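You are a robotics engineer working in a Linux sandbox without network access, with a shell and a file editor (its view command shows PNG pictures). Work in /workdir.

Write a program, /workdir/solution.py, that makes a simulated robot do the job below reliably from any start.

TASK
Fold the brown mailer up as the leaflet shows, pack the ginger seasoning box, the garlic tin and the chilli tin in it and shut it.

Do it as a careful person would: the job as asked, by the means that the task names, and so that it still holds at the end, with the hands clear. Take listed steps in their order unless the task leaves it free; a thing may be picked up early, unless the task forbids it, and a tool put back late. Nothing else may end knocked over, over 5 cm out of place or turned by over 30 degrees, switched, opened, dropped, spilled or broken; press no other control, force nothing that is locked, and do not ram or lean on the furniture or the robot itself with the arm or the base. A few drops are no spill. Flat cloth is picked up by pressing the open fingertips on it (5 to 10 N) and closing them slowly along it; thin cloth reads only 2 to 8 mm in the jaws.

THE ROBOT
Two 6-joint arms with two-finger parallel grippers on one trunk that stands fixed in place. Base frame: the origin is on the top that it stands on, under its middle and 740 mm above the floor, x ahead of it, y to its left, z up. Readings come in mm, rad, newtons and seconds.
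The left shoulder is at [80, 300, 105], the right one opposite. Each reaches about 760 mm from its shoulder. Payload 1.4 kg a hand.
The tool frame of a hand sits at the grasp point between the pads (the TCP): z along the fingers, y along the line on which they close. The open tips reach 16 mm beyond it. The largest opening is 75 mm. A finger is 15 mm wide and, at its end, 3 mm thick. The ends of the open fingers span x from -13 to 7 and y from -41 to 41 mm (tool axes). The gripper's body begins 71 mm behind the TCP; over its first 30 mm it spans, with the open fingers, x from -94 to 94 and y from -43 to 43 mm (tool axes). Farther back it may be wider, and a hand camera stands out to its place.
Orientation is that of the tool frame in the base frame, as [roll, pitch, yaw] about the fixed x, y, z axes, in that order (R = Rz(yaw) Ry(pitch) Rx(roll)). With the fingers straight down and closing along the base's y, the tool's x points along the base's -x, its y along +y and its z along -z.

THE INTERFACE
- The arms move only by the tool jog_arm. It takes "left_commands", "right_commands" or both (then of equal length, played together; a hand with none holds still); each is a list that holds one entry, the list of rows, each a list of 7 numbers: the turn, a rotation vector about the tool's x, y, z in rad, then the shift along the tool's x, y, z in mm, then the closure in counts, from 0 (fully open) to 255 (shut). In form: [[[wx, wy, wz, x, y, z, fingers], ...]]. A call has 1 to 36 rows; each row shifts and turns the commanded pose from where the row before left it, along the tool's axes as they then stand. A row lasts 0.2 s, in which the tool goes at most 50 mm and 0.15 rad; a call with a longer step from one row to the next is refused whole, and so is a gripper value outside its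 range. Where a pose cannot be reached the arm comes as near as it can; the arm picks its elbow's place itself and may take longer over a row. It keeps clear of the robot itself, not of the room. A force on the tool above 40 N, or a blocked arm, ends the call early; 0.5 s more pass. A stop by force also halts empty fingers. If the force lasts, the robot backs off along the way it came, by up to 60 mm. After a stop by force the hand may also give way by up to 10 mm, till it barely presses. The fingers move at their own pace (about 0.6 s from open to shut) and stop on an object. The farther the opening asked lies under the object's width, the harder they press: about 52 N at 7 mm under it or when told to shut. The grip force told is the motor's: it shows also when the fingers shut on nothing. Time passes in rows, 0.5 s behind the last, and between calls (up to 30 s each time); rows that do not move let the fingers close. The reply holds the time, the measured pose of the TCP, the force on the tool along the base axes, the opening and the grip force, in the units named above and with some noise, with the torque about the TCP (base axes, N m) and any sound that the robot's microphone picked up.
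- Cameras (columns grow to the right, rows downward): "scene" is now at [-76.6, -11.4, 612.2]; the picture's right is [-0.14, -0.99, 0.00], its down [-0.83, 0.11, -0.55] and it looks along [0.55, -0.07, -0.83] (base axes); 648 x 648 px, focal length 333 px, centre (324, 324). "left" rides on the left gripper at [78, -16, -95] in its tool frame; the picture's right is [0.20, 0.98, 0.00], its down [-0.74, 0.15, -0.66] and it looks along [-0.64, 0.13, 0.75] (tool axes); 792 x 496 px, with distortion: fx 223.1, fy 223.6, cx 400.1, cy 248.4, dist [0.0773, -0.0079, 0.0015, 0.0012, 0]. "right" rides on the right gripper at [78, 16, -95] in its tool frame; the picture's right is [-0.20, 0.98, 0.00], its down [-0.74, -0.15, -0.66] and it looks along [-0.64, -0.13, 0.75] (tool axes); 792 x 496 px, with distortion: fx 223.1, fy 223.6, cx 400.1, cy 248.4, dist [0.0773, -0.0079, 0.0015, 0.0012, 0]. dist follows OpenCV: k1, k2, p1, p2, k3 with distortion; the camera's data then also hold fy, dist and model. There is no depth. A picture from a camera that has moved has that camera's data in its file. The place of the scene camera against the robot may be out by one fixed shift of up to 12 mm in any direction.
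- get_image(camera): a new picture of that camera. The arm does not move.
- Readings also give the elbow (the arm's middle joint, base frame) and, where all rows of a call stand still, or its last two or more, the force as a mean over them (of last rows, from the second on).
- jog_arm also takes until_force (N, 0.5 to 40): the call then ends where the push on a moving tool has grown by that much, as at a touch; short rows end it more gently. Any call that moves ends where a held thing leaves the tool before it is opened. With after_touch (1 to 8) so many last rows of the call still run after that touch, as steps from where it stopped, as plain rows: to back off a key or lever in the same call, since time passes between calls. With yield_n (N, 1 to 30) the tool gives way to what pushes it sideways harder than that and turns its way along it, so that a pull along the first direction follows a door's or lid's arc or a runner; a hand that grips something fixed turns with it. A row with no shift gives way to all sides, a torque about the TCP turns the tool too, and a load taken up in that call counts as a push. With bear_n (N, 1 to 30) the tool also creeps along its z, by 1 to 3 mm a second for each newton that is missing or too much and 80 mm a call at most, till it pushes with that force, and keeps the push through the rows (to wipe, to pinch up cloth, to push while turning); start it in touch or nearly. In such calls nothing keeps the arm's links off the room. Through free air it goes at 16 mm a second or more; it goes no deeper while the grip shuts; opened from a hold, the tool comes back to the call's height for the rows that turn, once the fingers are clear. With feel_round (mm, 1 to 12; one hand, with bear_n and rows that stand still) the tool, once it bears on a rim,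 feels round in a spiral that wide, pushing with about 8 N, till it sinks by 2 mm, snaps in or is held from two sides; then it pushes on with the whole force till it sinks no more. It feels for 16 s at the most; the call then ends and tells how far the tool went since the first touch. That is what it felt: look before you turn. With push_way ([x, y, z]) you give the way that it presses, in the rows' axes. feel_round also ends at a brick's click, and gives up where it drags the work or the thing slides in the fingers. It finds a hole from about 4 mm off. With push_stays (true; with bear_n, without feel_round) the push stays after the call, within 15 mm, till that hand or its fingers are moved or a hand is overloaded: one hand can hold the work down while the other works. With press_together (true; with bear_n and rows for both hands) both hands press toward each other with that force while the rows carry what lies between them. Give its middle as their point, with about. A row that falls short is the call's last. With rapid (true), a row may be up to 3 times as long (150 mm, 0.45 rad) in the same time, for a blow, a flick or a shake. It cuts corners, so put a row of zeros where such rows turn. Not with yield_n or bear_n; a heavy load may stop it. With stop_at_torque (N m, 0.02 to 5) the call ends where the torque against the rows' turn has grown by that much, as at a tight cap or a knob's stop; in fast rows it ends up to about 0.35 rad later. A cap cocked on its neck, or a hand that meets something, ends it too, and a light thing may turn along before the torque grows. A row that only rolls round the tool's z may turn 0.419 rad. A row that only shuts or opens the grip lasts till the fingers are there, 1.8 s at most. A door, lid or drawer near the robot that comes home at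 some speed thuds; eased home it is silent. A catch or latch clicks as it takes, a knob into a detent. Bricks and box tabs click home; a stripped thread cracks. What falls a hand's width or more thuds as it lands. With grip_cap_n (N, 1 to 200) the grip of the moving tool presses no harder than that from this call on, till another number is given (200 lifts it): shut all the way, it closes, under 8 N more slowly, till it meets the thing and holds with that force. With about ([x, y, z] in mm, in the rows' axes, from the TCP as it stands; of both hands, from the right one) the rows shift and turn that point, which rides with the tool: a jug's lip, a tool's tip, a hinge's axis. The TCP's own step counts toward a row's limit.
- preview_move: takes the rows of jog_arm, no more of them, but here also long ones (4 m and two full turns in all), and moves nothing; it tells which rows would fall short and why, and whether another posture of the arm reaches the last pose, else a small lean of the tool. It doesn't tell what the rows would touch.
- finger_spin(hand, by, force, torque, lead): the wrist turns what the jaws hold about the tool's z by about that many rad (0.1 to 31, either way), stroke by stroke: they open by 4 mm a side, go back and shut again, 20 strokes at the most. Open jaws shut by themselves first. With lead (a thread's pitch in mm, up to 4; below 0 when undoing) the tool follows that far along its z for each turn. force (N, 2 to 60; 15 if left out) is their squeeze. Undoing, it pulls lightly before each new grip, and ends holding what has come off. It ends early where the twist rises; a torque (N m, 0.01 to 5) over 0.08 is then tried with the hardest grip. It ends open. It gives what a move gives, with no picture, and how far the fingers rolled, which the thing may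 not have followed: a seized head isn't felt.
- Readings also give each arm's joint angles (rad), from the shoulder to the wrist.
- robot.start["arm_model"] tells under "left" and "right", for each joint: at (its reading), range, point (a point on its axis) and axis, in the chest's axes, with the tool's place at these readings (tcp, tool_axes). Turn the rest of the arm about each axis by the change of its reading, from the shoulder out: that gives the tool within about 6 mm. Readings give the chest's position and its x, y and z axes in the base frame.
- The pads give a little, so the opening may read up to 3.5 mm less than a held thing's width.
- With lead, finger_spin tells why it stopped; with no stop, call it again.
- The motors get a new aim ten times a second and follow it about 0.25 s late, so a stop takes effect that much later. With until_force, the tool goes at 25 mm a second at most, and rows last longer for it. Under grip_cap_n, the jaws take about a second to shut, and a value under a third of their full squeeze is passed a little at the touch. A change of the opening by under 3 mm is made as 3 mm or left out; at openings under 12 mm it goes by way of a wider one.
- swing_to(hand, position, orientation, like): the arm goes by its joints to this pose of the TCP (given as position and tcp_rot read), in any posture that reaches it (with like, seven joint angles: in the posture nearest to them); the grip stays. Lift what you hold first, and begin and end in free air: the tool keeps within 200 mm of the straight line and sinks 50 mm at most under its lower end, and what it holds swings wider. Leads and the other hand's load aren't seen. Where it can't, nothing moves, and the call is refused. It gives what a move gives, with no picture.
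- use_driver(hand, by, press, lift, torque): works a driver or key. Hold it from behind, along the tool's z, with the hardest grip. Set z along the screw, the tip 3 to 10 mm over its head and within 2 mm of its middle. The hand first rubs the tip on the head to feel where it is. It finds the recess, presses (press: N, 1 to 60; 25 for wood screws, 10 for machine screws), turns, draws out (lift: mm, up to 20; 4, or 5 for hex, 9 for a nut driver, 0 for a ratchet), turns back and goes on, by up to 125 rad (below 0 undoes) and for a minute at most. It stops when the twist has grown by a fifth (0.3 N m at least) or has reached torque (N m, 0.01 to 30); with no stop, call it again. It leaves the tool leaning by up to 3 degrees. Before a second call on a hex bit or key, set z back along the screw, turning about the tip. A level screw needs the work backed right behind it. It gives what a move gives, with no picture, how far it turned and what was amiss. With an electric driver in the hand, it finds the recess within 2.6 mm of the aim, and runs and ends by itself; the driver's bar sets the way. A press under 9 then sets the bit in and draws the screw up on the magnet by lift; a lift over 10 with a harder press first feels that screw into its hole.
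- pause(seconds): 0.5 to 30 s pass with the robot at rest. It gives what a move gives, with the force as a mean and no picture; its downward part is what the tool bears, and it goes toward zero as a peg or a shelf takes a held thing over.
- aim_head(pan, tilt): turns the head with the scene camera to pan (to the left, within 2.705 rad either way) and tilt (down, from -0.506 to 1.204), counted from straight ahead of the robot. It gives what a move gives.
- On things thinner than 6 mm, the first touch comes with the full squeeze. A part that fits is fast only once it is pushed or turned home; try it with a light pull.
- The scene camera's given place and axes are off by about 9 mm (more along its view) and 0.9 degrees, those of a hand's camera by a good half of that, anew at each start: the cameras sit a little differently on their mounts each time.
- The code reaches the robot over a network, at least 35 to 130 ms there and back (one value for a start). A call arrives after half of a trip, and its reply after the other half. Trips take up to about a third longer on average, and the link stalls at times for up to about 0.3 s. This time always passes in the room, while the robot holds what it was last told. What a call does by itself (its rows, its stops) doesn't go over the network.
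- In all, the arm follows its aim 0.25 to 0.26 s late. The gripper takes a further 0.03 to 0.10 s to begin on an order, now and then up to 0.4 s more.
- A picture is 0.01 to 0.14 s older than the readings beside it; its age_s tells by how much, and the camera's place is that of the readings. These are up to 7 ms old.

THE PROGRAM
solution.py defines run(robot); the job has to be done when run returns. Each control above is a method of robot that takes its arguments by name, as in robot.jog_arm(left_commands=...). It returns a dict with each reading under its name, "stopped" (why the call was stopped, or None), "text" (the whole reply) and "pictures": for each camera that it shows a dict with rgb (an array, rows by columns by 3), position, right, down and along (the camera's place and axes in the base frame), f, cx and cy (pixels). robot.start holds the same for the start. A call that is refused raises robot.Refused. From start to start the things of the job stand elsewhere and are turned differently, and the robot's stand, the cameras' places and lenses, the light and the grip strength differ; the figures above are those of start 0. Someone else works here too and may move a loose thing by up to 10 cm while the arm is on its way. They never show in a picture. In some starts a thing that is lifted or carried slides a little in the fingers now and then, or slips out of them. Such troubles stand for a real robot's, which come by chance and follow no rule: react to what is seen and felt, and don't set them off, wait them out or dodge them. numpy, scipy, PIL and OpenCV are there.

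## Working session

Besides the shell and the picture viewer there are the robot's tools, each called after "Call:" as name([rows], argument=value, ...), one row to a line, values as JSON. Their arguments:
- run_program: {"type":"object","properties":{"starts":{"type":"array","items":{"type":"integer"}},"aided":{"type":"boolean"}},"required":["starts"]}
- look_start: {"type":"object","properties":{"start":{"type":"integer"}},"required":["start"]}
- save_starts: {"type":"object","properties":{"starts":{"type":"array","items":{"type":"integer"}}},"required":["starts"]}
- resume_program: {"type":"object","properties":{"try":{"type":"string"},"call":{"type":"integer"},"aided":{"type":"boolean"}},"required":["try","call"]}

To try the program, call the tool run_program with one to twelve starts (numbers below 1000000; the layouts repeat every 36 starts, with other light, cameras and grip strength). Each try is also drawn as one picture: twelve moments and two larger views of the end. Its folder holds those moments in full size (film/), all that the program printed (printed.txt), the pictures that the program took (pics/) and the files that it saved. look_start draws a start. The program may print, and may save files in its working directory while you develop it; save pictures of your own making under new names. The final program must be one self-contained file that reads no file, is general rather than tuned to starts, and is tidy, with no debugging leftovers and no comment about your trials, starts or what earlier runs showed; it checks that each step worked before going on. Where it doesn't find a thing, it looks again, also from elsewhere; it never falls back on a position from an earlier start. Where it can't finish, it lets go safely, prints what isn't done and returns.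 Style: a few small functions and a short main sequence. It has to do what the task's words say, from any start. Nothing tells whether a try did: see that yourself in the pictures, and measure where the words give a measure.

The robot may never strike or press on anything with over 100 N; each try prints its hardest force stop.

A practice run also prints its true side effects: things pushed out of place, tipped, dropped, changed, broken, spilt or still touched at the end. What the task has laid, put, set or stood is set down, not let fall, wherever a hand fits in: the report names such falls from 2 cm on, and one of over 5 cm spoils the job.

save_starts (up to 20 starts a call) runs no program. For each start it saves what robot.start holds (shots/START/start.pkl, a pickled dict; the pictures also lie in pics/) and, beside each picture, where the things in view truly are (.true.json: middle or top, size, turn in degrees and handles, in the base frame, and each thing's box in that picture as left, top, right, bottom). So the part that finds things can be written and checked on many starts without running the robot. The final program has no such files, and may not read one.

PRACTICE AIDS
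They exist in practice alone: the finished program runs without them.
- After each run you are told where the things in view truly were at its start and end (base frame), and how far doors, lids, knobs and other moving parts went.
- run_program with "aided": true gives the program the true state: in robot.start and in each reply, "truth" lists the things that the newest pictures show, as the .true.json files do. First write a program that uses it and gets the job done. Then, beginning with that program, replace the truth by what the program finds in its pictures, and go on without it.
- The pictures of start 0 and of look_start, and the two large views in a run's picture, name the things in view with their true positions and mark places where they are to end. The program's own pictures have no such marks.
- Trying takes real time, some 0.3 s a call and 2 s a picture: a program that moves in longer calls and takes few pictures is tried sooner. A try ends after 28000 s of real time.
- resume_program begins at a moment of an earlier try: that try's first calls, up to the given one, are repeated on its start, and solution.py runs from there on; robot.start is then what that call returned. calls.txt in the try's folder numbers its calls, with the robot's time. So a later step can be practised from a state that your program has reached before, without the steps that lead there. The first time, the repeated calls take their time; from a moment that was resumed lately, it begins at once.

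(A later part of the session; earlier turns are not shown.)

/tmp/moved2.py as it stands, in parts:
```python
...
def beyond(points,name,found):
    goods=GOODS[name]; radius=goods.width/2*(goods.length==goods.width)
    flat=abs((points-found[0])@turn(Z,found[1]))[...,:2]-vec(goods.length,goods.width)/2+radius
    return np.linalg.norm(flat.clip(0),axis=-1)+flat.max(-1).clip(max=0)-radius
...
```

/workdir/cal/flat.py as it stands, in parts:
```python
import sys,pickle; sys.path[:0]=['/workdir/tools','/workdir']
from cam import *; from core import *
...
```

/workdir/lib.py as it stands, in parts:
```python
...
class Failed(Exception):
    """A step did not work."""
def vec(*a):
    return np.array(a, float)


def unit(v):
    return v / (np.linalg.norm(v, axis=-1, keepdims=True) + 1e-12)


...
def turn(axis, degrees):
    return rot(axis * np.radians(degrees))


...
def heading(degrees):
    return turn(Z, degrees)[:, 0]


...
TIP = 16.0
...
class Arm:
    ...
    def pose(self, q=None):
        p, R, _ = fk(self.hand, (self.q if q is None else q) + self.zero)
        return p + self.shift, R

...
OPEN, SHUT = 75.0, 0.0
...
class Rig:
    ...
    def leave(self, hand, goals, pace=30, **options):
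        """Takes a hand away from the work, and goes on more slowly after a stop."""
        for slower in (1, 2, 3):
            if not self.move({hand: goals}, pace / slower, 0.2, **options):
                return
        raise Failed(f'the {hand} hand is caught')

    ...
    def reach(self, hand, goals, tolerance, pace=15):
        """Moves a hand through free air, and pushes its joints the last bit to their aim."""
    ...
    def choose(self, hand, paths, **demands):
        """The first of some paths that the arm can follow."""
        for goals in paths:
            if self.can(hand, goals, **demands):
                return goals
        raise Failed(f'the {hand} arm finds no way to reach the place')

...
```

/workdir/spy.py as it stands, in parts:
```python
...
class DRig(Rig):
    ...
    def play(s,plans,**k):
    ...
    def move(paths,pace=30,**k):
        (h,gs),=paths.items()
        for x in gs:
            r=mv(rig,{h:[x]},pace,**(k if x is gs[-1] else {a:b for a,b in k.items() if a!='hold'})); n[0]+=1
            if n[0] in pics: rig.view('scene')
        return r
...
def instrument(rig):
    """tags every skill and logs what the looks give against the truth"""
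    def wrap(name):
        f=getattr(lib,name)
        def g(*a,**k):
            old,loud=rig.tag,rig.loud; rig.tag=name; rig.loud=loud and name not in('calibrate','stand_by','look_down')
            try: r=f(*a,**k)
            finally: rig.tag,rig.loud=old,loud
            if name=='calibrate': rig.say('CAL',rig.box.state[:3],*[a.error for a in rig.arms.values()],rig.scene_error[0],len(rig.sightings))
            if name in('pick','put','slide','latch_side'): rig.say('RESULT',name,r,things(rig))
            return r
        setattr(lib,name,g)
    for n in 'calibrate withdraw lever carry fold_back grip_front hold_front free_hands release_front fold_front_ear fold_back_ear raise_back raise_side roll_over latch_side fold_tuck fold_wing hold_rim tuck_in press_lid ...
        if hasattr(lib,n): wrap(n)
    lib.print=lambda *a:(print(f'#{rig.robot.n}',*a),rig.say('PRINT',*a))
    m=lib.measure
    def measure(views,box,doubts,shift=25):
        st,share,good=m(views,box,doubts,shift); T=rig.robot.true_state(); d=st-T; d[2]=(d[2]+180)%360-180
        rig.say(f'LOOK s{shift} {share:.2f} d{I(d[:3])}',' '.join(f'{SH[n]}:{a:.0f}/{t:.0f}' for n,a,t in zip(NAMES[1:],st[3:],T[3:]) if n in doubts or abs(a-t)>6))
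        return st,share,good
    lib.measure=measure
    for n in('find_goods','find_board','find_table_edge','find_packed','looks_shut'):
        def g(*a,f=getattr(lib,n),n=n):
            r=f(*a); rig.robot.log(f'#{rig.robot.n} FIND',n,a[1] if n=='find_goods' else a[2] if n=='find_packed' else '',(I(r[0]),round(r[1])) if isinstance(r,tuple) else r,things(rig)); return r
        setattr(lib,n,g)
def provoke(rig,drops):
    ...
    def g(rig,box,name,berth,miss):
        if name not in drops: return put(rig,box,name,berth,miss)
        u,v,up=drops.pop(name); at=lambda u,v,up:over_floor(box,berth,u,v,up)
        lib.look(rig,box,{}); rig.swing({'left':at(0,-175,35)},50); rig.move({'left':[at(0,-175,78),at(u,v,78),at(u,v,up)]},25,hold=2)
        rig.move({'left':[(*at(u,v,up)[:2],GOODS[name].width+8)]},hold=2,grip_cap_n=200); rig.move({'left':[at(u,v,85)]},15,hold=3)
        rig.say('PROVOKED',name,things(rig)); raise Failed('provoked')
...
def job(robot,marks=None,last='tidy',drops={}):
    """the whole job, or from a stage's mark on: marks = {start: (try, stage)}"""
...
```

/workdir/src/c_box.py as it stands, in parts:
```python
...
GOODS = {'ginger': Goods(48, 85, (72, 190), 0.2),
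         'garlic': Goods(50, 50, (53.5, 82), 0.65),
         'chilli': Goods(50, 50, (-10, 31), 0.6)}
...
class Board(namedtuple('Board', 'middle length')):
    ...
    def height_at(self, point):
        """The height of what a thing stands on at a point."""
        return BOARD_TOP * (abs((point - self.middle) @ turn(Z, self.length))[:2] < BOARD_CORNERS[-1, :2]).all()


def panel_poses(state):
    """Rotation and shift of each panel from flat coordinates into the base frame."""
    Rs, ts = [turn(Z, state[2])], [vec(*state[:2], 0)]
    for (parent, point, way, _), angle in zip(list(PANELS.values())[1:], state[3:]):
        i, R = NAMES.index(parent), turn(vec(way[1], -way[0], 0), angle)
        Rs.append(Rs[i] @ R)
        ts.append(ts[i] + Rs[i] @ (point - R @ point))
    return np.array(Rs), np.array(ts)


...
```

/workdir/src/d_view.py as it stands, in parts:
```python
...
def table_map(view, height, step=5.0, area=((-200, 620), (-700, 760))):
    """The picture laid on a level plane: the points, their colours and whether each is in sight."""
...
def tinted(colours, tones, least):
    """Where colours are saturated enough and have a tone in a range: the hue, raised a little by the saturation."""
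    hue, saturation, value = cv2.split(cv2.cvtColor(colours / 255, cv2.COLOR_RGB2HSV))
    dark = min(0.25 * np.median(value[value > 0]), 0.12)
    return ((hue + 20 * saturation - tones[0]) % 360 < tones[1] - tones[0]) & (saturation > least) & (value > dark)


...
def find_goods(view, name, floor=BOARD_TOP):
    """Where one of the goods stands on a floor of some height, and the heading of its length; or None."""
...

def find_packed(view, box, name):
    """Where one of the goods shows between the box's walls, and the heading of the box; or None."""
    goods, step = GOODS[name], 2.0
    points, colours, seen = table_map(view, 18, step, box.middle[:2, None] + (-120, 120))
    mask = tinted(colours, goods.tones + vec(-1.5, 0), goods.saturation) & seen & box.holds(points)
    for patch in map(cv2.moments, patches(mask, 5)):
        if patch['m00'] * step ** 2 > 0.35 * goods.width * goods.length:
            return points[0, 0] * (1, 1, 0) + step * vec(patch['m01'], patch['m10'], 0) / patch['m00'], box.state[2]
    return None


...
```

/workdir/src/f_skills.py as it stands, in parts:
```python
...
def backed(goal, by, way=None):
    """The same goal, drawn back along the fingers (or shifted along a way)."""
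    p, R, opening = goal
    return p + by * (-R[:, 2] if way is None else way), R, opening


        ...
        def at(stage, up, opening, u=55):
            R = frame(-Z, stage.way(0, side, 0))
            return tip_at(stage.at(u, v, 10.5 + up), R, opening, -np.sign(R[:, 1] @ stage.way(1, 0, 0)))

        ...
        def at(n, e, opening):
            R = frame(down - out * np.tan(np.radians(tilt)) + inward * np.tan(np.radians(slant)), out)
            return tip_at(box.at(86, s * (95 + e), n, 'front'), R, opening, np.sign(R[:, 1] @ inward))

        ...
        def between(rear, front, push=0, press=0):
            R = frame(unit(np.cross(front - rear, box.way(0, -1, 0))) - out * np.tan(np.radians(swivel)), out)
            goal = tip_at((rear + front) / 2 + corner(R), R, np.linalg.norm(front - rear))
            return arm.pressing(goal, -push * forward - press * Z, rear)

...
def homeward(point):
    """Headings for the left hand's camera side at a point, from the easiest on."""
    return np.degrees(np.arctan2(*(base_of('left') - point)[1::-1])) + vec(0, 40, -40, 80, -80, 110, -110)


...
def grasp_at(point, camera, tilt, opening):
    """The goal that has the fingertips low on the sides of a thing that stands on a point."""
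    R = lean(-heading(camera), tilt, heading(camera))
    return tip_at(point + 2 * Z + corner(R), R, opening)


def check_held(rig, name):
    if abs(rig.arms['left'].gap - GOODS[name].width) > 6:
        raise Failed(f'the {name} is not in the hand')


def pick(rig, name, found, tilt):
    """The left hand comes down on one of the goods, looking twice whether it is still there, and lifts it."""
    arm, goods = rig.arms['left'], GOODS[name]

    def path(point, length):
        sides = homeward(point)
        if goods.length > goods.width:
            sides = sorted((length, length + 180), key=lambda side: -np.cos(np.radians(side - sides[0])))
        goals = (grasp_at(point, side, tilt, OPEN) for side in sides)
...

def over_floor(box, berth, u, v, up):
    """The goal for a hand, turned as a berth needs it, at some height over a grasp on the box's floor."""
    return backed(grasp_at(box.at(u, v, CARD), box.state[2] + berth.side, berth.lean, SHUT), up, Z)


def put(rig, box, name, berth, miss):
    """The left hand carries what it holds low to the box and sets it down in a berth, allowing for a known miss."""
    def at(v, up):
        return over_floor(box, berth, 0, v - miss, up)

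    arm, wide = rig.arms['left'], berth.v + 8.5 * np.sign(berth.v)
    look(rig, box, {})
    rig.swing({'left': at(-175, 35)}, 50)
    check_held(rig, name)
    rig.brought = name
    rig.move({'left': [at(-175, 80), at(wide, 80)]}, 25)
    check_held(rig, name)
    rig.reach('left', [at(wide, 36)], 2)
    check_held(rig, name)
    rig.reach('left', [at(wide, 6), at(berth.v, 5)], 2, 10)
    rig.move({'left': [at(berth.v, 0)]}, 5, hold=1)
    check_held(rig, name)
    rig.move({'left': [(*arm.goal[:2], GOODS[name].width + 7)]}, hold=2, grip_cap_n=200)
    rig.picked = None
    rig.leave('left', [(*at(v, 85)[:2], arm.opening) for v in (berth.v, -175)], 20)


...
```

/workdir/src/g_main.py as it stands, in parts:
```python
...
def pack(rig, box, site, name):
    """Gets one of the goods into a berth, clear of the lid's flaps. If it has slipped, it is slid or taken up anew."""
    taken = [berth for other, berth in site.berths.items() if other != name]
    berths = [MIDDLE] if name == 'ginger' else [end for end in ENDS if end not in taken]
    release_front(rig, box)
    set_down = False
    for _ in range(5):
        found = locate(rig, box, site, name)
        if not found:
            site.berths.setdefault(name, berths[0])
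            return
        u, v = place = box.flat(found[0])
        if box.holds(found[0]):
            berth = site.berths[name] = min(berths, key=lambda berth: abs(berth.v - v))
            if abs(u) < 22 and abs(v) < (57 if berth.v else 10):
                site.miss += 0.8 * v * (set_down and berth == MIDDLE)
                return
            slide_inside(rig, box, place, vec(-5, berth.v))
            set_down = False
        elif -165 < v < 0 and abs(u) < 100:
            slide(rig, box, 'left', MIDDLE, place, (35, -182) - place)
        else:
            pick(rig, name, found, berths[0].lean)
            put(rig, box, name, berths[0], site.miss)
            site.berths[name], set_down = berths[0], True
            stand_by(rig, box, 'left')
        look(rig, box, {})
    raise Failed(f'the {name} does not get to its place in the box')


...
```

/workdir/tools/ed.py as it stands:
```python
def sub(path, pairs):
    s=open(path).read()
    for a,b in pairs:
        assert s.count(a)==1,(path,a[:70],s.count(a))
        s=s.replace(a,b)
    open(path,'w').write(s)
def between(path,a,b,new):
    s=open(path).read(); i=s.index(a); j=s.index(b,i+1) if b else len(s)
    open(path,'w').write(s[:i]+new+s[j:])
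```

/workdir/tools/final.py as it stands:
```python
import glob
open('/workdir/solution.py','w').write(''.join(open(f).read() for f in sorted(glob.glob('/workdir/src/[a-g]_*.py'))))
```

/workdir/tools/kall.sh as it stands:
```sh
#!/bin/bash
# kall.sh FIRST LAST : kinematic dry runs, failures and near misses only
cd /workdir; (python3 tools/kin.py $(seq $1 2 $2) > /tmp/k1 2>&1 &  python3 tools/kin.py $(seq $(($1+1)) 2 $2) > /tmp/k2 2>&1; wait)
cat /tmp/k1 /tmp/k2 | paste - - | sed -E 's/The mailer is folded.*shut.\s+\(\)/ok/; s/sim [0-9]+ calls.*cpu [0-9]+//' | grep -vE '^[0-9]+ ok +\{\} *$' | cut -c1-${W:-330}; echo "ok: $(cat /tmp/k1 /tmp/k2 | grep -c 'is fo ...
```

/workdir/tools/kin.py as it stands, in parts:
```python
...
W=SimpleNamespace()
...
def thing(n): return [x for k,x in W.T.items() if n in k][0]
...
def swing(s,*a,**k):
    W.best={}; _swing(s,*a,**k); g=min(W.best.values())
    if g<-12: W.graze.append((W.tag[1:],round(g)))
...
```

```bash
cd /workdir && python3 - <<'E'
import sys; sys.path.insert(0,'/workdir/tools')
from ed import *
sub('src/c_box.py',[('''def panel_poses(state):''','''def beyond(points, name, found):
    """How far points lie outside the outline of one of the goods, found at a place and with a heading."""
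    goods = GOODS[name]
    radius = goods.width / 2 * (goods.length == goods.width)
    flat = abs((points - found[0]) @ turn(Z, found[1]))[..., :2] - vec(goods.length, goods.width) / 2 + radius
    return np.linalg.norm(flat.clip(0), axis=-1) - radius


def panel_poses(state):''')])
sub('src/d_view.py',[('''def find_packed(view, box, name):''','''def lies_at(view, name, found):
    """Whether one of the goods, which the fingers may hide in part, still lies where it was found."""
    again = find_goods(view, name, found[0][2])
    if again:
        return np.linalg.norm(again[0] - found[0]) < 8
    points, colours, seen = table_map(view, found[0][2] + 12, 2.0, found[0][:2, None] + (-80, 80))
    off = beyond(points, name, found)[tinted(colours, GOODS[name].tones, 0.3) & seen]
    return np.sum(off <= 0) > 60 + 5 * np.sum((off > 9) & (off < 35))


def find_packed(view, box, name):''')])
between('src/f_skills.py','def pick(rig, name, found, tilt):','def over_floor(','''def grasps(name, found, tilt):
    """The paths down onto one of the goods, from the easiest on."""
    point, length = found
    sides = homeward(point)
    if GOODS[name].length > GOODS[name].width:
        sides = sorted((length, length + 180), key=lambda side: -np.cos(np.radians(side - sides[0])))
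    return [[backed(grasp_at(point, side, tilt, OPEN), up, Z) for up in (73, 29, 0)] for side in sides]


def in_the_way(goal, others):
    """Those of some goods that an open finger would come down on."""
    ends = goal[0] + list(product((-8, 0, 8), (-42, 42), (0, TIP))) @ goal[1].T
    return [name for name, found in others.items() if found and beyond(ends, name, found).min() < 2]


def hover(rig, name, found, tilt):
    """Brings the open left hand just above one of the goods, following it if it is moved. Gives the grasp's goal."""
    def path(others):
        paths = sorted(grasps(name, found, tilt), key=lambda goals: len(in_the_way(goals[2], others)))
        return rig.choose('left', paths, avoid=[rig.box], by=4)

    for again in range(4):
        rig.swing({'left': path({})[0]})
        view, was = rig.view('left'), found[0]
        others = {other: find_goods(view, other, rig.board.height_at(was)) for other in GOODS}
        found = others.pop(name)
        if not found:
            raise Failed(f'the {name} is not where it was')
        goals = path(others)
        crowd = in_the_way(goals[2], others)
        if crowd and name == 'ginger' and again < 3:
            set_aside(rig, crowd[0], others[crowd[0]], found)
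            continue
        rig.swing({'left': goals[0]})
        rig.reach('left', goals[1:2], 1.5)
        if lies_at(rig.view('left'), name, found) or again and np.linalg.norm(found[0] - was) < 8:
            return goals[2]
    raise Failed(f'the {name} does not lie still')


def pick(rig, name, found, tilt):
    """The left hand takes one of the goods by its sides and lifts it."""
    arm, goal = rig.arms['left'], hover(rig, name, found, tilt)
    rig.reach('left', [goal], 2, 12)
    if arm.pose()[0][2] > goal[0][2] + 9:
        raise Failed(f'the fingers do not get down beside the {name}')
    rig.play({'left': [(arm.aim, GOODS[name].width - 10)]}, hold=5, grip_cap_n=25)  # shut jaws would shoot a miss away
    check_held(rig, name)
    arm.opening = SHUT
    rig.picked = arm.goal
    rig.move({'left': [backed(arm.goal, 28, Z)]}, 12)
    check_held(rig, name)


def set_down(rig, name, goal):
    """Lowers what the left hand holds to a goal, and opens just enough to be free of it."""
    rig.move({'left': [goal]}, 5, hold=1)
    check_held(rig, name)
    rig.move({'left': [(*goal[:2], GOODS[name].width + 7)]}, hold=2, grip_cap_n=200)
    rig.picked = None


def set_aside(rig, name, found, beside):
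    """Moves a tin farther off the long side of something, to make room for a finger."""
    across = heading(beside[1] + 90)
    pick(rig, name, found, 15)
    goal = backed(rig.picked, 25 * np.sign((found[0] - beside[0]) @ across), across)
    rig.move({'left': [backed(goal, 28, Z), backed(goal, 6, Z)]}, 12)
    set_down(rig, name, goal)
    rig.leave('left', [backed(rig.arms['left'].goal, 73, Z)], 20)


''')
sub('src/f_skills.py',[("""    rig.move({'left': [at(berth.v, 0)]}, 5, hold=1)
    check_held(rig, name)
    rig.move({'left': [(*arm.goal[:2], GOODS[name].width + 7)]}, hold=2, grip_cap_n=200)
    rig.picked = None
""","""    set_down(rig, name, at(berth.v, 0))
""")])
sub('src/g_main.py',[("    set_down = False\n    for _","    fresh = False  # whether it lies as the hand has set it down\n    for _"),("(set_down and berth","(fresh and berth"),("            set_down = False","            fresh = False"),("site.berths[name], set_down =","site.berths[name], fresh =")])
sub('spy.py',[("pick put slide slide_inside","pick hover set_aside put slide slide_inside"),("'find_packed','looks_shut')","'find_packed','looks_shut','lies_at')"),
("rig.move({'left':[at(u,v,85)]},15,hold=3)","rig.picked=None; rig.move({'left':[(*at(u,v,85)[:2],GOODS[name].width+8)]},15,hold=3)"),
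("if name in('pick','put','slide','latch_side')","if name in('pick','put','slide','latch_side','set_aside')")])
E
grep -n "def pick" -A3 src/f_skills.py | head; python3 tools/build.py; grep -n "find_goods\|find_packed\|W.tag\|for n in" tools/kin.py | cut -c1-260
```

```text
648:def pick(rig, name, found, tilt):
649-    """The left hand takes one of the goods by its sides and lifts it."""
650-    arm, goal = rig.arms['left'], hover(rig, name, found, tilt)
651-    rig.reach('left', [goal], 2, 12)
21:            r[h+'_finger_gap']=max(g,49 if h=='left' and W.tag[-1] in('pick','put') else 58 if W.tag[-1]=='lever' else 2.5 if 'hold_front' in W.tag or h==W.rig.holder else 0)
31:                W.poses.append((W.tag[1:],h,p,A,g,W.rig.box.state.copy() if W.rig.box else None))
34:                    if b<W.worst.get((W.tag[-1],h),8): W.worst[W.tag[-1],h]=b
37:                if b<W.worst.get((W.tag[-1],'both'),8): W.worst[W.tag[-1],'both']=b; W.at=I(s.P['left'][0])+I(s.P['right'][0])
38:        return s.out('click click' if W.tag[-1]=='latch_side' else '')
44:        W.tag=W.tag+(name,); old=W.tag[:-1]
46:        r=f(*a,**k); W.tag=old
50:for n in 'get_ready free_hands calibrate lever carry fold_back grip_front hold_front release_front fold_front_ear fold_back_ear raise_back raise_side roll_over latch_side fold_tuck fold_wing crease_inner hold_rim tuck_in press_lid pick put slide drag_board 
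59:    W.tag=('',step.__name__,*what); step(rig,rig.box,site,*what); W.tag=('',)
68:    if g<-12: W.graze.append((W.tag[1:],round(g)))
71:lib.find_packed=packed
96:lib.find_goods=goods
101:    if m<0: W.worst[W.tag[-1],'room']=min(W.worst.get((W.tag[-1],'room'),0),100*m)
116:    W.rnd=np.random.default_rng(S); S%=36; W.S=S; W.err=W.rnd.normal(0,[.6]*3+[3]*3+[2]*3+[0]*6,(2,15)); W.T=L[S]['T']; W.edge=L[S]['edge']; W.tag=('',); W.shift=np.zeros(3); W.poses=[]; W.worst={}; W.pics=0
120:    print('   ',W.tag[1:],'sim',round(f.t),'calls',f.n,'pics',W.pics,'cpu',round(time.time()-t),{k:round(v) for k,v in W.worst.items() if v<3},W.at if min(W.worst.values(),default=9)<3 else '',*W.why[:int(os.environ.get("N",4))],*[f'{t[-1]}:{g}' for t,g in
```

```bash
cd /workdir && sed -n 52,98p tools/kin.py | cut -c1-240; sed -n 112,121p tools/kin.py | cut -c1-200
```

```text
def thing(n): return [x for k,x in W.T.items() if n in k][0]
def view(s,c): W.rig=s; s.robot.n+=1; W.pics+=1; return SimpleNamespace(camera=c,place=np.zeros(3),axes=np.eye(3))
Rig.view=view
_init=Rig.__init__
def init(s,r): _init(s,r); W.rig=s
Rig.__init__=init
def attempt(rig,site,step,*what):
    W.tag=('',step.__name__,*what); step(rig,rig.box,site,*what); W.tag=('',)
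lib.attempt=attempt
lib.free_hands=lambda rig:None
lib.bears=lib.looks_shut=lambda *a:True
_route=Rig.route; _swing=Rig.swing
def route(s,h,*a):
    r=_route(s,h,*a); W.best[h]=max(W.best.get(h,-999),r[1]); return r
def swing(s,*a,**k):
    W.best={}; _swing(s,*a,**k); g=min(W.best.values())
    if g<-12: W.graze.append((W.tag[1:],round(g)))
Rig.route,Rig.swing=route,swing
def packed(v,box,n): return (box.at(*W.lies[n],0),0) if n in W.lies and abs(W.lies[n][1])<90 else None
lib.find_packed=packed
_put,_slide=lib.put,lib.slide
def put(rig,box,n,b,m):
    _put(rig,box,n,b,m); W.last=n
    W.lies[n]=(0,b.v) if n in W.lies or not os.environ.get('SLIP') else (W.rnd.uniform(-25,25),W.rnd.choice([-65,-40,40,65,-125,-150]))
def slide(rig,box,h,b,s,e): _slide(rig,box,h,b,s,e); W.lies[W.last]=W.lies[W.last]+e
lib.put,lib.slide=put,slide
lib.locate_camera=lambda v,s:(1,v.place,v.axes)
lib.fit=lambda views,state,*a:(state.copy(),1,300)
def adjust(rig,box):
    for a,e in zip(rig.arms.values(),W.err): a.set_error(e)
    return 0
lib.adjust=adjust
def measure(views,box,doubts,*a):
    b=box.bent({}); b.state[:3]+=W.rnd.normal(0,(2,2,.8))
    if b['back']>60 and b['lid']<20: b['lid']=W.rnd.uniform(-12,0)
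    return b.state,1,300
lib.measure=measure
lib.find_table_end=lambda v:ENDS.get(W.S,-700 if W.T['brown mailer']['centre'][1]<0 else -450)
lib.find_blank=lambda v:Box(*W.T['brown mailer']['centre'][:2],(W.T['brown mailer']['yaw']+90)%360-180)
lib.find_table_edge=lambda v:min((335,385,435),key=lambda e:abs(e-W.edge))
def goods(v,n,floor=8):
    if n in W.lies: return W.rig.box.at(*W.lies[n],0),180
    p=vec(*thing(n)['centre'][:2],0)+W.shift+floor*Z
    return None if v.camera=='scene' and p[1]>400 else (p,thing('ginger')['yaw'])
lib.find_goods=goods
lib.find_board=lambda v,near:Board(vec(*thing('garlic')['centre'][:2],8)+W.shift,thing('ginger')['yaw']+90)
_row=Arm.row
    return r
Rig.can=can
def go(S):
    W.why=[]; W.at=''; W.lies={}; W.graze=[]
    W.rnd=np.random.default_rng(S); S%=36; W.S=S; W.err=W.rnd.normal(0,[.6]*3+[3]*3+[2]*3+[0]*6,(2,15)); W.T=L[S]['T']; W.edge=L[S]['edge']; W.tag=('',); W.shift=np.zeros(3); W.poses=[]; W.worst={}; W
    f=Fake(S); t=time.time(); print(S,end=' ')
    try: lib.run(f)
    except Exception: print(traceback.format_exc()[-900:])
    print('   ',W.tag[1:],'sim',round(f.t),'calls',f.n,'pics',W.pics,'cpu',round(time.time()-t),{k:round(v) for k,v in W.worst.items() if v<3},W.at if min(W.worst.values(),default=9)<3 else '',*W.why[
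if __name__=='__main__':
```

```bash
cd /workdir && python3 - <<'E'
import sys; sys.path.insert(0,'/workdir/tools')
from ed import *
sub('tools/kin.py',[("in('pick','put')","in('pick','put','set_aside')"),("pick put slide drag_board","pick set_aside put slide drag_board"),
("    p=vec(*thing(n)['centre'][:2],0)+W.shift+floor*Z\n","""    p=vec(*thing(n)['centre'][:2],0)+W.shift+floor*Z+W.off.get(n,0)
    if os.environ.get('CROWD') and n=='ginger': p=p+38*unit(vec(*thing('garlic')['centre'])-vec(*thing(n)['centre']))
"""),
("lib.find_goods=goods\n","""lib.find_goods=goods
lib.lies_at=lambda *a:True
_aside,_hover=lib.set_aside,lib.hover
def aside(rig,n,f,b):
    _aside(rig,n,f,b); a=heading(b[1]+90); W.off[n]=W.off.get(n,0)+25*np.sign((f[0]-b[0])@a)*a; W.asides+=1
def hover(rig,n,f,t):
    g=_hover(rig,n,f,t); c=in_the_way(g,{o:goods(SimpleNamespace(camera='left'),o) for o in GOODS if o!=n})
    if c or W.asides!=(n!='garlic' or W.asides>0)*bool(os.environ.get('CROWD')): W.why.append(f'CROWDED {n} {c} {W.asides}')
    return g
lib.set_aside,lib.hover=aside,hover
"""),("W.why=[]; W.at=''; W.lies={}","W.why=[]; W.at=''; W.off={}; W.asides=0; W.lies={}")])
E
grep -n "W.why=\[\]" tools/kin.py | cut -c1-140; CROWD=1 tools/kall.sh 0 35
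```

```text
117:    if r: W.why=[]
125:    W.why=[]; W.at=''; W.off={}; W.asides=0; W.lies={}; W.graze=[]
4 ok  {('roll_over', 'both'): 3, ('latch_side', 'both'): -1} (271,54,59)(219,-87,42)
16 ok  {('grip_front', 'left'): 2, ('set_aside', 'left'): 3} 
34 ok  {('roll_over', 'both'): -1} (259,65,63)(216,-68,43)
15 ok  {('roll_over', 'both'): 2} (295,89,79)(214,-46,45)
33 ok  {('roll_over', 'both'): 0, ('latch_side', 'both'): 0} (224,68,38)(271,-73,57)
35 ok  {('roll_over', 'both'): 3} (284,75,84)(209,-61,49)
ok: 36
```

```bash
cd /workdir && sed -i "s/W.why.append(f'CROWDED {n} {c} {W.asides}')/W.graze.append((('CROWDED',),f'{n} {c} {W.asides}'))/" tools/kin.py && CROWD=1 tools/kall.sh 0 35 | grep -v "roll_over"
```

```text
16 ok  {('grip_front', 'left'): 2, ('set_aside', 'left'): 3} 
ok: 36
```

```bash
cd /workdir && cat /tmp/stub_solution.py; cat > solution.py <<'E'
import sys; sys.path.insert(0,'/workdir')
from spy import *
def run(robot): job(robot, drops={146:{'ginger':(0,28,2)},157:{'garlic':(0,64,2),'chilli':(0,-63,2)},158:{'chilli':(0,-135,2)},188:{'ginger':(0,-26,2)},189:{'garlic':(10,-125,2)}})
E
cp lib.py /tmp/lib_058.py; cp /tmp/sol_good_057.py /workdir/sol_good_057.txt
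```

```text
import sys; sys.path.insert(0,'/workdir')
from spy import *
def run(robot):
    job(robot, drops={158:{'ginger':(0,-128,10)},157:{'chilli':(0,-128,10)},146:{'ginger':(0,-55,10)},160:{'chilli':(0,-63,1)},
                      168:{'garlic':(0,63,1)},169:{'garlic':(0,-10,45)},171:{'chilli':(5,-78,76)}})
```

Call:
run_program(starts=[177,184,185,213,220,146,157,158,188,189], aided=true)

```text
start 177: the program ran to its end; ended at 935 s after 588 calls; force stops 0; side effects: none; picture: runs/058_start177/film.png
truly, at the start (base frame, mm): brown mailer middle [225.0, 160.0, 2.0], turned 56.0 degrees; ginger seasoning box middle [228.0, 547.0, 17.0], turned 103.0 degrees; brown mailer inside top [222.0, 162.0, 3.0], turned 56.0 degrees; garlic tin middle [140.0, 526.0, 17.0], turned 103.0 degrees; chilli tin middle [52.0, 506.0, 17.0], turned 103.0 degrees; brown mailer right inner wall middle [338.0, 324.0, 2.0], turned to 0.0 degrees (shut 90.0, open 0.0); brown mailer right wall top middle [318.0, 296.0, 2.0], turned to 0.0 degrees (shut 90.0, open 0.0); brown mailer right front ear middle [364.0, 210.0, 2.0], turned to -0.0 degrees (shut 90.0, open 0.0); brown mailer right outer wall middle [299.0, 267.0, 2.0], turned to -0.0 degrees (shut 90.0, open 0.0); brown mailer right back ear middle [221.0, 308.0, 2.0], turned to 0.0 degrees (shut 90.0, open 0.0); brown mailer front wall middle [298.0, 111.0, 2.0], turned to 0.0 degrees (shut 90.0, open 0.0); brown mailer back wall middle [152.0, 210.0, 2.0], turned to -0.0 degrees (shut 90.0, open 0.0); brown mailer right lid wing middle [143.0, 350.0, 2.0], turned to 0.0 degrees (shut 90.0, open 0.0); brown mailer lid middle [81.0, 258.0, 2.0], turned to -0.0 degrees (shut 90.0, open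 0.0); brown mailer left front ear middle [229.0, 12.0, 2.0], turned to -0.0 degrees (shut 90.0, open 0.0); white prep board middle [140.0, 526.0, 4.0], turned 103.0 degrees
truly, at the end (base frame, mm): brown mailer left wall top middle [270.0, 124.0, 65.0], turned to 88.1 degrees (shut 90.0, open 0.0); brown mailer right wall top middle [269.0, -66.0, 65.0], turned to 89.8 degrees (shut 90.0, open 0.0); brown mailer left outer wall middle [270.0, 127.0, 33.0], turned to 89.6 degrees (shut 90.0, open 0.0); brown mailer left inner wall middle [270.0, 120.0, 34.0], turned to 91.2 degrees (shut 90.0, open 0.0); brown mailer left lid wing middle [271.0, 115.0, 39.0], turned to 92.7 degrees (shut 90.0, open 0.0); brown mailer right outer wall middle [269.0, -70.0, 33.0], turned to 89.6 degrees (shut 90.0, open 0.0); brown mailer right inner wall middle [269.0, -63.0, 34.0], turned to 89.6 degrees (shut 90.0, open 0.0); brown mailer right lid wing middle [270.0, -57.0, 39.0], turned to 92.5 degrees (shut 90.0, open 0.0); brown mailer lid middle [270.0, 29.0, 62.0], turned to 91.2 degrees (shut 90.0, open 0.0); white prep board middle [141.0, 526.0, 4.0], turned 103.0 degrees; brown mailer front wall middle [212.0, 29.0, 33.0], turned to 89.2 degrees (shut 90.0, open 0.0); brown mailer tuck flap middle [215.0, 29.0, 32.0], turned to 88.4 degrees (shut 90.0, open 0.0); brown mailer back wall middle [325.0, 29.0, 33.0], turned to 91.2 degrees (shut 90.0, open 0.0)
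truly, parts that move: brown mailer right inner wall turns from 90 (shut) to 0 (open) degrees: 0 at the start, -0.1 to 107.2 on the way, 89.6 at the end; brown mailer right wall top turns from 90 (shut) to 0 (open) degrees: 0 at the start, -0.1 to 99.5 on the way, 89.8 at the end; brown mailer right front ear turns from 90 (shut) to 0 (open) degrees: -0 at the start, -0 to 151.3 on the way, 89.5 at the end; brown mailer right outer wall turns from 90 (shut) to 0 (open) degrees: -0 at the start, -0 to 90.4 on the way, 89.6 at the end; brown mailer right back ear turns from 90 (shut) to 0 (open) degrees: 0 at the start, -12.1 to 141.8 on the way, 89.5 at the end; brown mailer front wall turns from 90 (shut) to 0 (open) degrees: 0 at the start, 0 to 107.2 on the way, 89.2 at the end; brown mailer back wall turns from 90 (shut) to 0 (open) degrees: -0 at the start, -0.1 to 147.7 on the way, 91.2 at the end; brown mailer right lid wing turns from 90 (shut) to 0 (open) degrees: 0 at the start, 0 to 157.5 on the way, 92.5 at the end
DONE 935

start 184: the program ran to its end; ended at 919 s after 583 calls; force stops 1, the hardest at 40 N; side effects: none; picture: runs/058_start184/film.png
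truly, at the start (base frame, mm): brown mailer middle [224.0, 173.0, 2.0], turned 106.0 degrees; ginger seasoning box middle [285.0, 628.0, 17.0], turned 127.0 degrees; brown mailer inside top [220.0, 172.0, 3.0], turned 106.0 degrees; garlic tin middle [213.0, 575.0, 17.0], turned 127.0 degrees; chilli tin middle [140.0, 521.0, 17.0], turned 127.0 degrees; brown mailer right front ear middle [275.0, 312.0, 2.0], turned to -0.0 degrees (shut 90.0, open 0.0); brown mailer front wall middle [309.0, 197.0, 2.0], turned to 0.0 degrees (shut 90.0, open 0.0); brown mailer right outer wall middle [189.0, 299.0, 2.0], turned to -0.0 degrees (shut 90.0, open 0.0); brown mailer left front ear middle [340.0, 82.0, 2.0], turned to -0.0 degrees (shut 90.0, open 0.0); brown mailer right wall top middle [179.0, 332.0, 2.0], turned to 0.0 degrees (shut 90.0, open 0.0); brown mailer right inner wall middle [170.0, 365.0, 2.0], turned to 0.0 degrees (shut 90.0, open 0.0); brown mailer left outer wall middle [260.0, 48.0, 2.0], turned to -0.0 degrees (shut 90.0, open 0.0); brown mailer right back ear middle [108.0, 265.0, 2.0], turned to 0.0 degrees (shut 90.0, open 0.0); brown mailer back wall middle [139.0, 149.0, 2.0], turned to -0.0 degrees (shut 90.0, open 0.0); brown mailer left inner wall middle [278.0, -18.0, 2.0], turned to 0.0 degrees (shut 90.0, open 0.0); brown mailer left wall top middle [269.0, 15.0, 2.0], turned to 0.0 degrees (shut 90.0, open 0.0)
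truly, at the end (base frame, mm): brown mailer left wall top middle [266.0, 127.0, 65.0], turned to 89.0 degrees (shut 90.0, open 0.0); brown mailer right wall top middle [260.0, -63.0, 65.0], turned to 89.4 degrees (shut 90.0, open 0.0); brown mailer left outer wall middle [266.0, 130.0, 33.0], turned to 89.6 degrees (shut 90.0, open 0.0); brown mailer left inner wall middle [266.0, 123.0, 34.0], turned to 90.4 degrees (shut 90.0, open 0.0); brown mailer left lid wing middle [266.0, 117.0, 39.0], turned to 93.3 degrees (shut 90.0, open 0.0); brown mailer right outer wall middle [260.0, -67.0, 33.0], turned to 89.6 degrees (shut 90.0, open 0.0); brown mailer right inner wall middle [261.0, -60.0, 34.0], turned to 90.0 degrees (shut 90.0, open 0.0); brown mailer right lid wing middle [262.0, -54.0, 39.0], turned to 93.1 degrees (shut 90.0, open 0.0); brown mailer lid middle [263.0, 32.0, 62.0], turned to 91.2 degrees (shut 90.0, open 0.0); brown mailer front wall middle [206.0, 33.0, 33.0], turned to 89.3 degrees (shut 90.0, open 0.0); brown mailer tuck flap middle [209.0, 33.0, 32.0], turned to 88.3 degrees (shut 90.0, open 0.0); brown mailer back wall middle [319.0, 30.0, 33.0], turned to 91.1 degrees (shut 90.0, open 0.0); white prep board middle [213.0, 575.0, 4.0], turned 127.0 degrees; mailer leaflet middle [-197.0, 306.0, 133.0], turned 82.0 degrees
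truly, parts that move: brown mailer right front ear turns from 90 (shut) to 0 (open) degrees: -0 at the start, -0 to 155.9 on the way, 89.5 at the end; brown mailer front wall turns from 90 (shut) to 0 (open) degrees: 0 at the start, 0 to 123.7 on the way, 89.3 at the end; brown mailer right outer wall turns from 90 (shut) to 0 (open) degrees: -0 at the start, -0.1 to 90.4 on the way, 89.6 at the end; brown mailer left front ear turns from 90 (shut) to 0 (open) degrees: -0 at the start, -0 to 146.6 on the way, 89.5 at the end; brown mailer right wall top turns from 90 (shut) to 0 (open) degrees: 0 at the start, -0.1 to 99.1 on the way, 89.4 at the end; brown mailer right inner wall turns from 90 (shut) to 0 (open) degrees: 0 at the start, -0.1 to 104.6 on the way, 90 at the end; brown mailer left outer wall turns from 90 (shut) to 0 (open) degrees: -0 at the start, -0 to 90.4 on the way, 89.6 at the end; brown mailer right back ear turns from 90 (shut) to 0 (open) degrees: 0 at the start, -18.9 to 140.1 on the way, 89.5 at the end
#397 Trouble at pack garlic - the garlic is not in the hand
DONE 919

start 185: the program ran to its end; ended at 910 s after 575 calls; force stops 2, the hardest at 40 N; side effects: none; picture: runs/058_start185/film.png
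truly, at the start (base frame, mm): brown mailer middle [221.0, 176.0, 2.0], turned 84.0 degrees; ginger seasoning box middle [227.0, 582.0, 17.0], turned 109.0 degrees; brown mailer inside top [217.0, 177.0, 3.0], turned 84.0 degrees; garlic tin middle [142.0, 552.0, 17.0], turned 109.0 degrees; chilli tin middle [58.0, 522.0, 17.0], turned 109.0 degrees; brown mailer right front ear middle [321.0, 286.0, 2.0], turned to -0.0 degrees (shut 90.0, open 0.0); brown mailer front wall middle [308.0, 166.0, 2.0], turned to 0.0 degrees (shut 90.0, open 0.0); brown mailer right outer wall middle [236.0, 305.0, 2.0], turned to -0.0 degrees (shut 90.0, open 0.0); brown mailer right wall top middle [240.0, 340.0, 2.0], turned to 0.0 degrees (shut 90.0, open 0.0); brown mailer right inner wall middle [243.0, 374.0, 2.0], turned to 0.0 degrees (shut 90.0, open 0.0); brown mailer right back ear middle [149.0, 305.0, 2.0], turned to 0.0 degrees (shut 90.0, open 0.0); brown mailer left front ear middle [294.0, 47.0, 2.0], turned to -0.0 degrees (shut 90.0, open 0.0); brown mailer back wall middle [134.0, 186.0, 2.0], turned to -0.0 degrees (shut 90.0, open 0.0); brown mailer left outer wall middle [207.0, 47.0, 2.0], turned to -0.0 degrees (shut 90.0, open 0.0); brown mailer right lid wing middle [60.0, 305.0, 2.0], turned to 0.0 degrees (shut 90.0, open 0.0); brown mailer left inner wall middle [199.0, -22.0, 2.0], turned to 0.0 degrees (shut 90.0, open 0.0)
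truly, at the end (base frame, mm): brown mailer left wall top middle [265.0, 129.0, 65.0], turned to 87.9 degrees (shut 90.0, open 0.0); brown mailer right wall top middle [266.0, -61.0, 64.0], turned to 91.3 degrees (shut 90.0, open 0.0); brown mailer left outer wall middle [265.0, 133.0, 33.0], turned to 89.6 degrees (shut 90.0, open 0.0); brown mailer left inner wall middle [265.0, 125.0, 34.0], turned to 91.5 degrees (shut 90.0, open 0.0); brown mailer left lid wing middle [266.0, 120.0, 39.0], turned to 92.1 degrees (shut 90.0, open 0.0); brown mailer right outer wall middle [266.0, -64.0, 33.0], turned to 89.6 degrees (shut 90.0, open 0.0); brown mailer right inner wall middle [266.0, -57.0, 33.0], turned to 88.1 degrees (shut 90.0, open 0.0); brown mailer right lid wing middle [267.0, -51.0, 39.0], turned to 95.0 degrees (shut 90.0, open 0.0); brown mailer lid middle [266.0, 34.0, 62.0], turned to 91.2 degrees (shut 90.0, open 0.0); brown mailer front wall middle [209.0, 34.0, 33.0], turned to 89.2 degrees (shut 90.0, open 0.0); brown mailer tuck flap middle [212.0, 34.0, 32.0], turned to 88.4 degrees (shut 90.0, open 0.0); brown mailer back wall middle [322.0, 34.0, 33.0], turned to 91.2 degrees (shut 90.0, open 0.0); white prep board middle [143.0, 552.0, 4.0], turned 109.0 degrees; mailer leaflet middle [-193.0, 190.0, 133.0], turned 92.0 degrees
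truly, parts that move: brown mailer right front ear turns from 90 (shut) to 0 (open) degrees: -0 at the start, -0 to 153.7 on the way, 89.5 at the end; brown mailer front wall turns from 90 (shut) to 0 (open) degrees: 0 at the start, 0 to 106.8 on the way, 89.2 at the end; brown mailer right outer wall turns from 90 (shut) to 0 (open) degrees: -0 at the start, -0 to 90.4 on the way, 89.6 at the end; brown mailer right wall top turns from 90 (shut) to 0 (open) degrees: 0 at the start, -0.2 to 99.5 on the way, 91.3 at the end; brown mailer right inner wall turns from 90 (shut) to 0 (open) degrees: 0 at the start, -0.1 to 106.4 on the way, 88.1 at the end; brown mailer right back ear turns from 90 (shut) to 0 (open) degrees: 0 at the start, -13.5 to 146.7 on the way, 89.5 at the end; brown mailer left front ear turns from 90 (shut) to 0 (open) degrees: -0 at the start, -0 to 156.2 on the way, 89.5 at the end; brown mailer back wall turns from 90 (shut) to 0 (open) degrees: -0 at the start, -0.2 to 148.8 on the way, 91.2 at the end
DONE 910

start 213: the program ran to its end; ended at 883 s after 551 calls; force stops 1, the hardest at 40 N; side effects: none; picture: runs/058_start213/film.png
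truly, at the start (base frame, mm): brown mailer middle [225.0, 160.0, 2.0], turned 56.0 degrees; ginger seasoning box middle [228.0, 547.0, 17.0], turned 103.0 degrees; brown mailer inside top [222.0, 162.0, 3.0], turned 56.0 degrees; garlic tin middle [140.0, 526.0, 17.0], turned 103.0 degrees; chilli tin middle [52.0, 506.0, 17.0], turned 103.0 degrees; brown mailer right inner wall middle [338.0, 324.0, 2.0], turned to 0.0 degrees (shut 90.0, open 0.0); brown mailer right wall top middle [318.0, 296.0, 2.0], turned to 0.0 degrees (shut 90.0, open 0.0); brown mailer right front ear middle [364.0, 210.0, 2.0], turned to -0.0 degrees (shut 90.0, open 0.0); brown mailer right outer wall middle [299.0, 267.0, 2.0], turned to -0.0 degrees (shut 90.0, open 0.0); brown mailer right back ear middle [221.0, 308.0, 2.0], turned to 0.0 degrees (shut 90.0, open 0.0); brown mailer front wall middle [298.0, 111.0, 2.0], turned to 0.0 degrees (shut 90.0, open 0.0); brown mailer back wall middle [152.0, 210.0, 2.0], turned to -0.0 degrees (shut 90.0, open 0.0); brown mailer right lid wing middle [143.0, 350.0, 2.0], turned to 0.0 degrees (shut 90.0, open 0.0); brown mailer lid middle [81.0, 258.0, 2.0], turned to -0.0 degrees (shut 90.0, open 0.0); brown mailer left front ear middle [229.0, 12.0, 2.0], turned to -0.0 degrees (shut 90.0, open 0.0); white prep board middle [140.0, 526.0, 4.0], turned 103.0 degrees
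truly, at the end (base frame, mm): brown mailer left wall top middle [269.0, 129.0, 65.0], turned to 87.5 degrees (shut 90.0, open 0.0); brown mailer right wall top middle [268.0, -61.0, 65.0], turned to 89.4 degrees (shut 90.0, open 0.0); brown mailer left outer wall middle [269.0, 133.0, 33.0], turned to 89.6 degrees (shut 90.0, open 0.0); brown mailer left inner wall middle [269.0, 126.0, 34.0], turned to 91.9 degrees (shut 90.0, open 0.0); brown mailer left lid wing middle [270.0, 120.0, 39.0], turned to 93.2 degrees (shut 90.0, open 0.0); brown mailer right outer wall middle [268.0, -64.0, 33.0], turned to 89.6 degrees (shut 90.0, open 0.0); brown mailer right inner wall middle [268.0, -57.0, 34.0], turned to 89.9 degrees (shut 90.0, open 0.0); brown mailer right lid wing middle [269.0, -52.0, 39.0], turned to 91.2 degrees (shut 90.0, open 0.0); brown mailer lid middle [269.0, 34.0, 62.0], turned to 91.2 degrees (shut 90.0, open 0.0); white prep board middle [141.0, 527.0, 4.0], turned 103.0 degrees; brown mailer front wall middle [211.0, 34.0, 33.0], turned to 89.2 degrees (shut 90.0, open 0.0); brown mailer tuck flap middle [214.0, 34.0, 32.0], turned to 88.4 degrees (shut 90.0, open 0.0); brown mailer back wall middle [324.0, 34.0, 33.0], turned to 91.2 degrees (shut 90.0, open 0.0)
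truly, parts that move: brown mailer right inner wall turns from 90 (shut) to 0 (open) degrees: 0 at the start, -0.2 to 109.8 on the way, 89.9 at the end; brown mailer right wall top turns from 90 (shut) to 0 (open) degrees: 0 at the start, -0.3 to 99.5 on the way, 89.4 at the end; brown mailer right front ear turns from 90 (shut) to 0 (open) degrees: -0 at the start, -0 to 151.2 on the way, 89.5 at the end; brown mailer right outer wall turns from 90 (shut) to 0 (open) degrees: -0 at the start, -0 to 90.4 on the way, 89.6 at the end; brown mailer right back ear turns from 90 (shut) to 0 (open) degrees: 0 at the start, -15.9 to 140.3 on the way, 89.5 at the end; brown mailer front wall turns from 90 (shut) to 0 (open) degrees: 0 at the start, 0 to 116.3 on the way, 89.2 at the end; brown mailer back wall turns from 90 (shut) to 0 (open) degrees: -0 at the start, -0.1 to 149.8 on the way, 91.2 at the end; brown mailer right lid wing turns from 90 (shut) to 0 (open) degrees: 0 at the start, 0 to 157.2 on the way, 91.2 at the end
DONE 883

start 220: the program ran to its end; ended at 898 s after 555 calls; force stops 0; side effects: none; picture: runs/058_start220/film.png
truly, at the start (base frame, mm): brown mailer middle [224.0, 173.0, 2.0], turned 106.0 degrees; ginger seasoning box middle [285.0, 628.0, 17.0], turned 127.0 degrees; brown mailer inside top [220.0, 172.0, 3.0], turned 106.0 degrees; garlic tin middle [213.0, 575.0, 17.0], turned 127.0 degrees; chilli tin middle [140.0, 521.0, 17.0], turned 127.0 degrees; brown mailer right front ear middle [275.0, 312.0, 2.0], turned to -0.0 degrees (shut 90.0, open 0.0); brown mailer front wall middle [309.0, 197.0, 2.0], turned to 0.0 degrees (shut 90.0, open 0.0); brown mailer right outer wall middle [189.0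, 299.0, 2.0], turned to -0.0 degrees (shut 90.0, open 0.0); brown mailer left front ear middle [340.0, 82.0, 2.0], turned to -0.0 degrees (shut 90.0, open 0.0); brown mailer right wall top middle [179.0, 332.0, 2.0], turned to 0.0 degrees (shut 90.0, open 0.0); brown mailer right inner wall middle [170.0, 365.0, 2.0], turned to 0.0 degrees (shut 90.0, open 0.0); brown mailer left outer wall middle [260.0, 48.0, 2.0], turned to -0.0 degrees (shut 90.0, open 0.0); brown mailer right back ear middle [108.0, 265.0, 2.0], turned to 0.0 degrees (shut 90.0, open 0.0); brown mailer back wall middle [139.0, 149.0, 2.0], turned to -0.0 degrees (shut 90.0, open 0.0); brown mailer left inner wall middle [278.0, -18.0, 2.0], turned to 0.0 degrees (shut 90.0, open 0.0); brown mailer left wall top middle [269.0, 15.0, 2.0], turned to 0.0 degrees (shut 90.0, open 0.0)
truly, at the end (base frame, mm): brown mailer middle [267.0, 31.0, 2.0], turned -90.0 degrees; brown mailer left wall top middle [268.0, 126.0, 65.0], turned to 88.2 degrees (shut 90.0, open 0.0); brown mailer right wall top middle [267.0, -64.0, 65.0], turned to 89.5 degrees (shut 90.0, open 0.0); brown mailer left outer wall middle [268.0, 129.0, 33.0], turned to 89.6 degrees (shut 90.0, open 0.0); brown mailer left inner wall middle [268.0, 122.0, 34.0], turned to 91.1 degrees (shut 90.0, open 0.0); brown mailer left lid wing middle [269.0, 117.0, 39.0], turned to 92.9 degrees (shut 90.0, open 0.0); brown mailer right outer wall middle [267.0, -68.0, 33.0], turned to 89.6 degrees (shut 90.0, open 0.0); brown mailer right inner wall middle [267.0, -61.0, 34.0], turned to 89.8 degrees (shut 90.0, open 0.0); brown mailer right lid wing middle [268.0, -55.0, 39.0], turned to 93.7 degrees (shut 90.0, open 0.0); brown mailer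 lid middle [268.0, 31.0, 62.0], turned to 91.4 degrees (shut 90.0, open 0.0); brown mailer back wall middle [323.0, 30.0, 33.0], turned to 90.9 degrees (shut 90.0, open 0.0); brown mailer tuck flap middle [214.0, 31.0, 32.0], turned to 88.1 degrees (shut 90.0, open 0.0); brown mailer front wall middle [211.0, 31.0, 33.0], turned to 89.4 degrees (shut 90.0, open 0.0); white prep board middle [213.0, 575.0, 4.0], turned 127.0 degrees
truly, parts that move: brown mailer right front ear turns from 90 (shut) to 0 (open) degrees: -0 at the start, -0 to 162.7 on the way, 89.5 at the end; brown mailer front wall turns from 90 (shut) to 0 (open) degrees: 0 at the start, 0 to 106.8 on the way, 89.4 at the end; brown mailer right outer wall turns from 90 (shut) to 0 (open) degrees: -0 at the start, -0 to 90.4 on the way, 89.6 at the end; brown mailer left front ear turns from 90 (shut) to 0 (open) degrees: -0 at the start, -0 to 143.3 on the way, 89.5 at the end; brown mailer right wall top turns from 90 (shut) to 0 (open) degrees: 0 at the start, -0.1 to 99.4 on the way, 89.5 at the end; brown mailer right inner wall turns from 90 (shut) to 0 (open) degrees: 0 at the start, -0.1 to 109.2 on the way, 89.8 at the end; brown mailer left outer wall turns from 90 (shut) to 0 (open) degrees: -0 at the start, -0 to 90.4 on the way, 89.6 at the end; brown mailer right back ear turns from 90 (shut) to 0 (open) degrees: 0 at the start, -13.1 to 149.6 on the way, 89.5 at the end
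DONE 897

start 146: the program ran to its end; ended at 1061 s after 694 calls; force stops 4, the hardest at 40 N; side effects: none; picture: runs/058_start146/film.png
truly, at the start (base frame, mm): brown mailer middle [262.0, 179.0, 2.0], turned 67.0 degrees; ginger seasoning box middle [297.0, 602.0, 17.0], turned 100.0 degrees; brown mailer inside top [258.0, 181.0, 3.0], turned 67.0 degrees; garlic tin middle [208.0, 587.0, 17.0], turned 100.0 degrees; chilli tin middle [120.0, 571.0, 17.0], turned 100.0 degrees; brown mailer right front ear middle [389.0, 256.0, 2.0], turned to -0.0 degrees (shut 90.0, open 0.0); brown mailer right wall top middle [327.0, 331.0, 2.0], turned to 0.0 degrees (shut 90.0, open 0.0); brown mailer right outer wall middle [313.0, 299.0, 2.0], turned to -0.0 degrees (shut 90.0, open 0.0); brown mailer right inner wall middle [340.0, 362.0, 2.0], turned to 0.0 degrees (shut 90.0, open 0.0); brown mailer front wall middle [343.0, 145.0, 2.0], turned to 0.0 degrees (shut 90.0, open 0.0); brown mailer right back ear middle [229.0, 324.0, 2.0], turned to 0.0 degrees (shut 90.0, open 0.0); brown mailer back wall middle [181.0, 214.0, 2.0], turned to -0.0 degrees (shut 90.0, open 0.0); brown mailer left front ear middle [295.0, 35.0, 2.0], turned to -0.0 degrees (shut 90.0, open 0.0); brown mailer lid middle [101.0, 248.0, 2.0], turned to -0.0 degrees (shut 90.0, open 0.0); brown mailer left outer wall middle [211.0, 60.0, 2.0], turned to -0.0 degrees (shut 90.0, open 0.0); brown mailer left back ear middle [135.0, 103.0, 2.0], turned to 0.0 degrees (shut 90.0, open 0.0)
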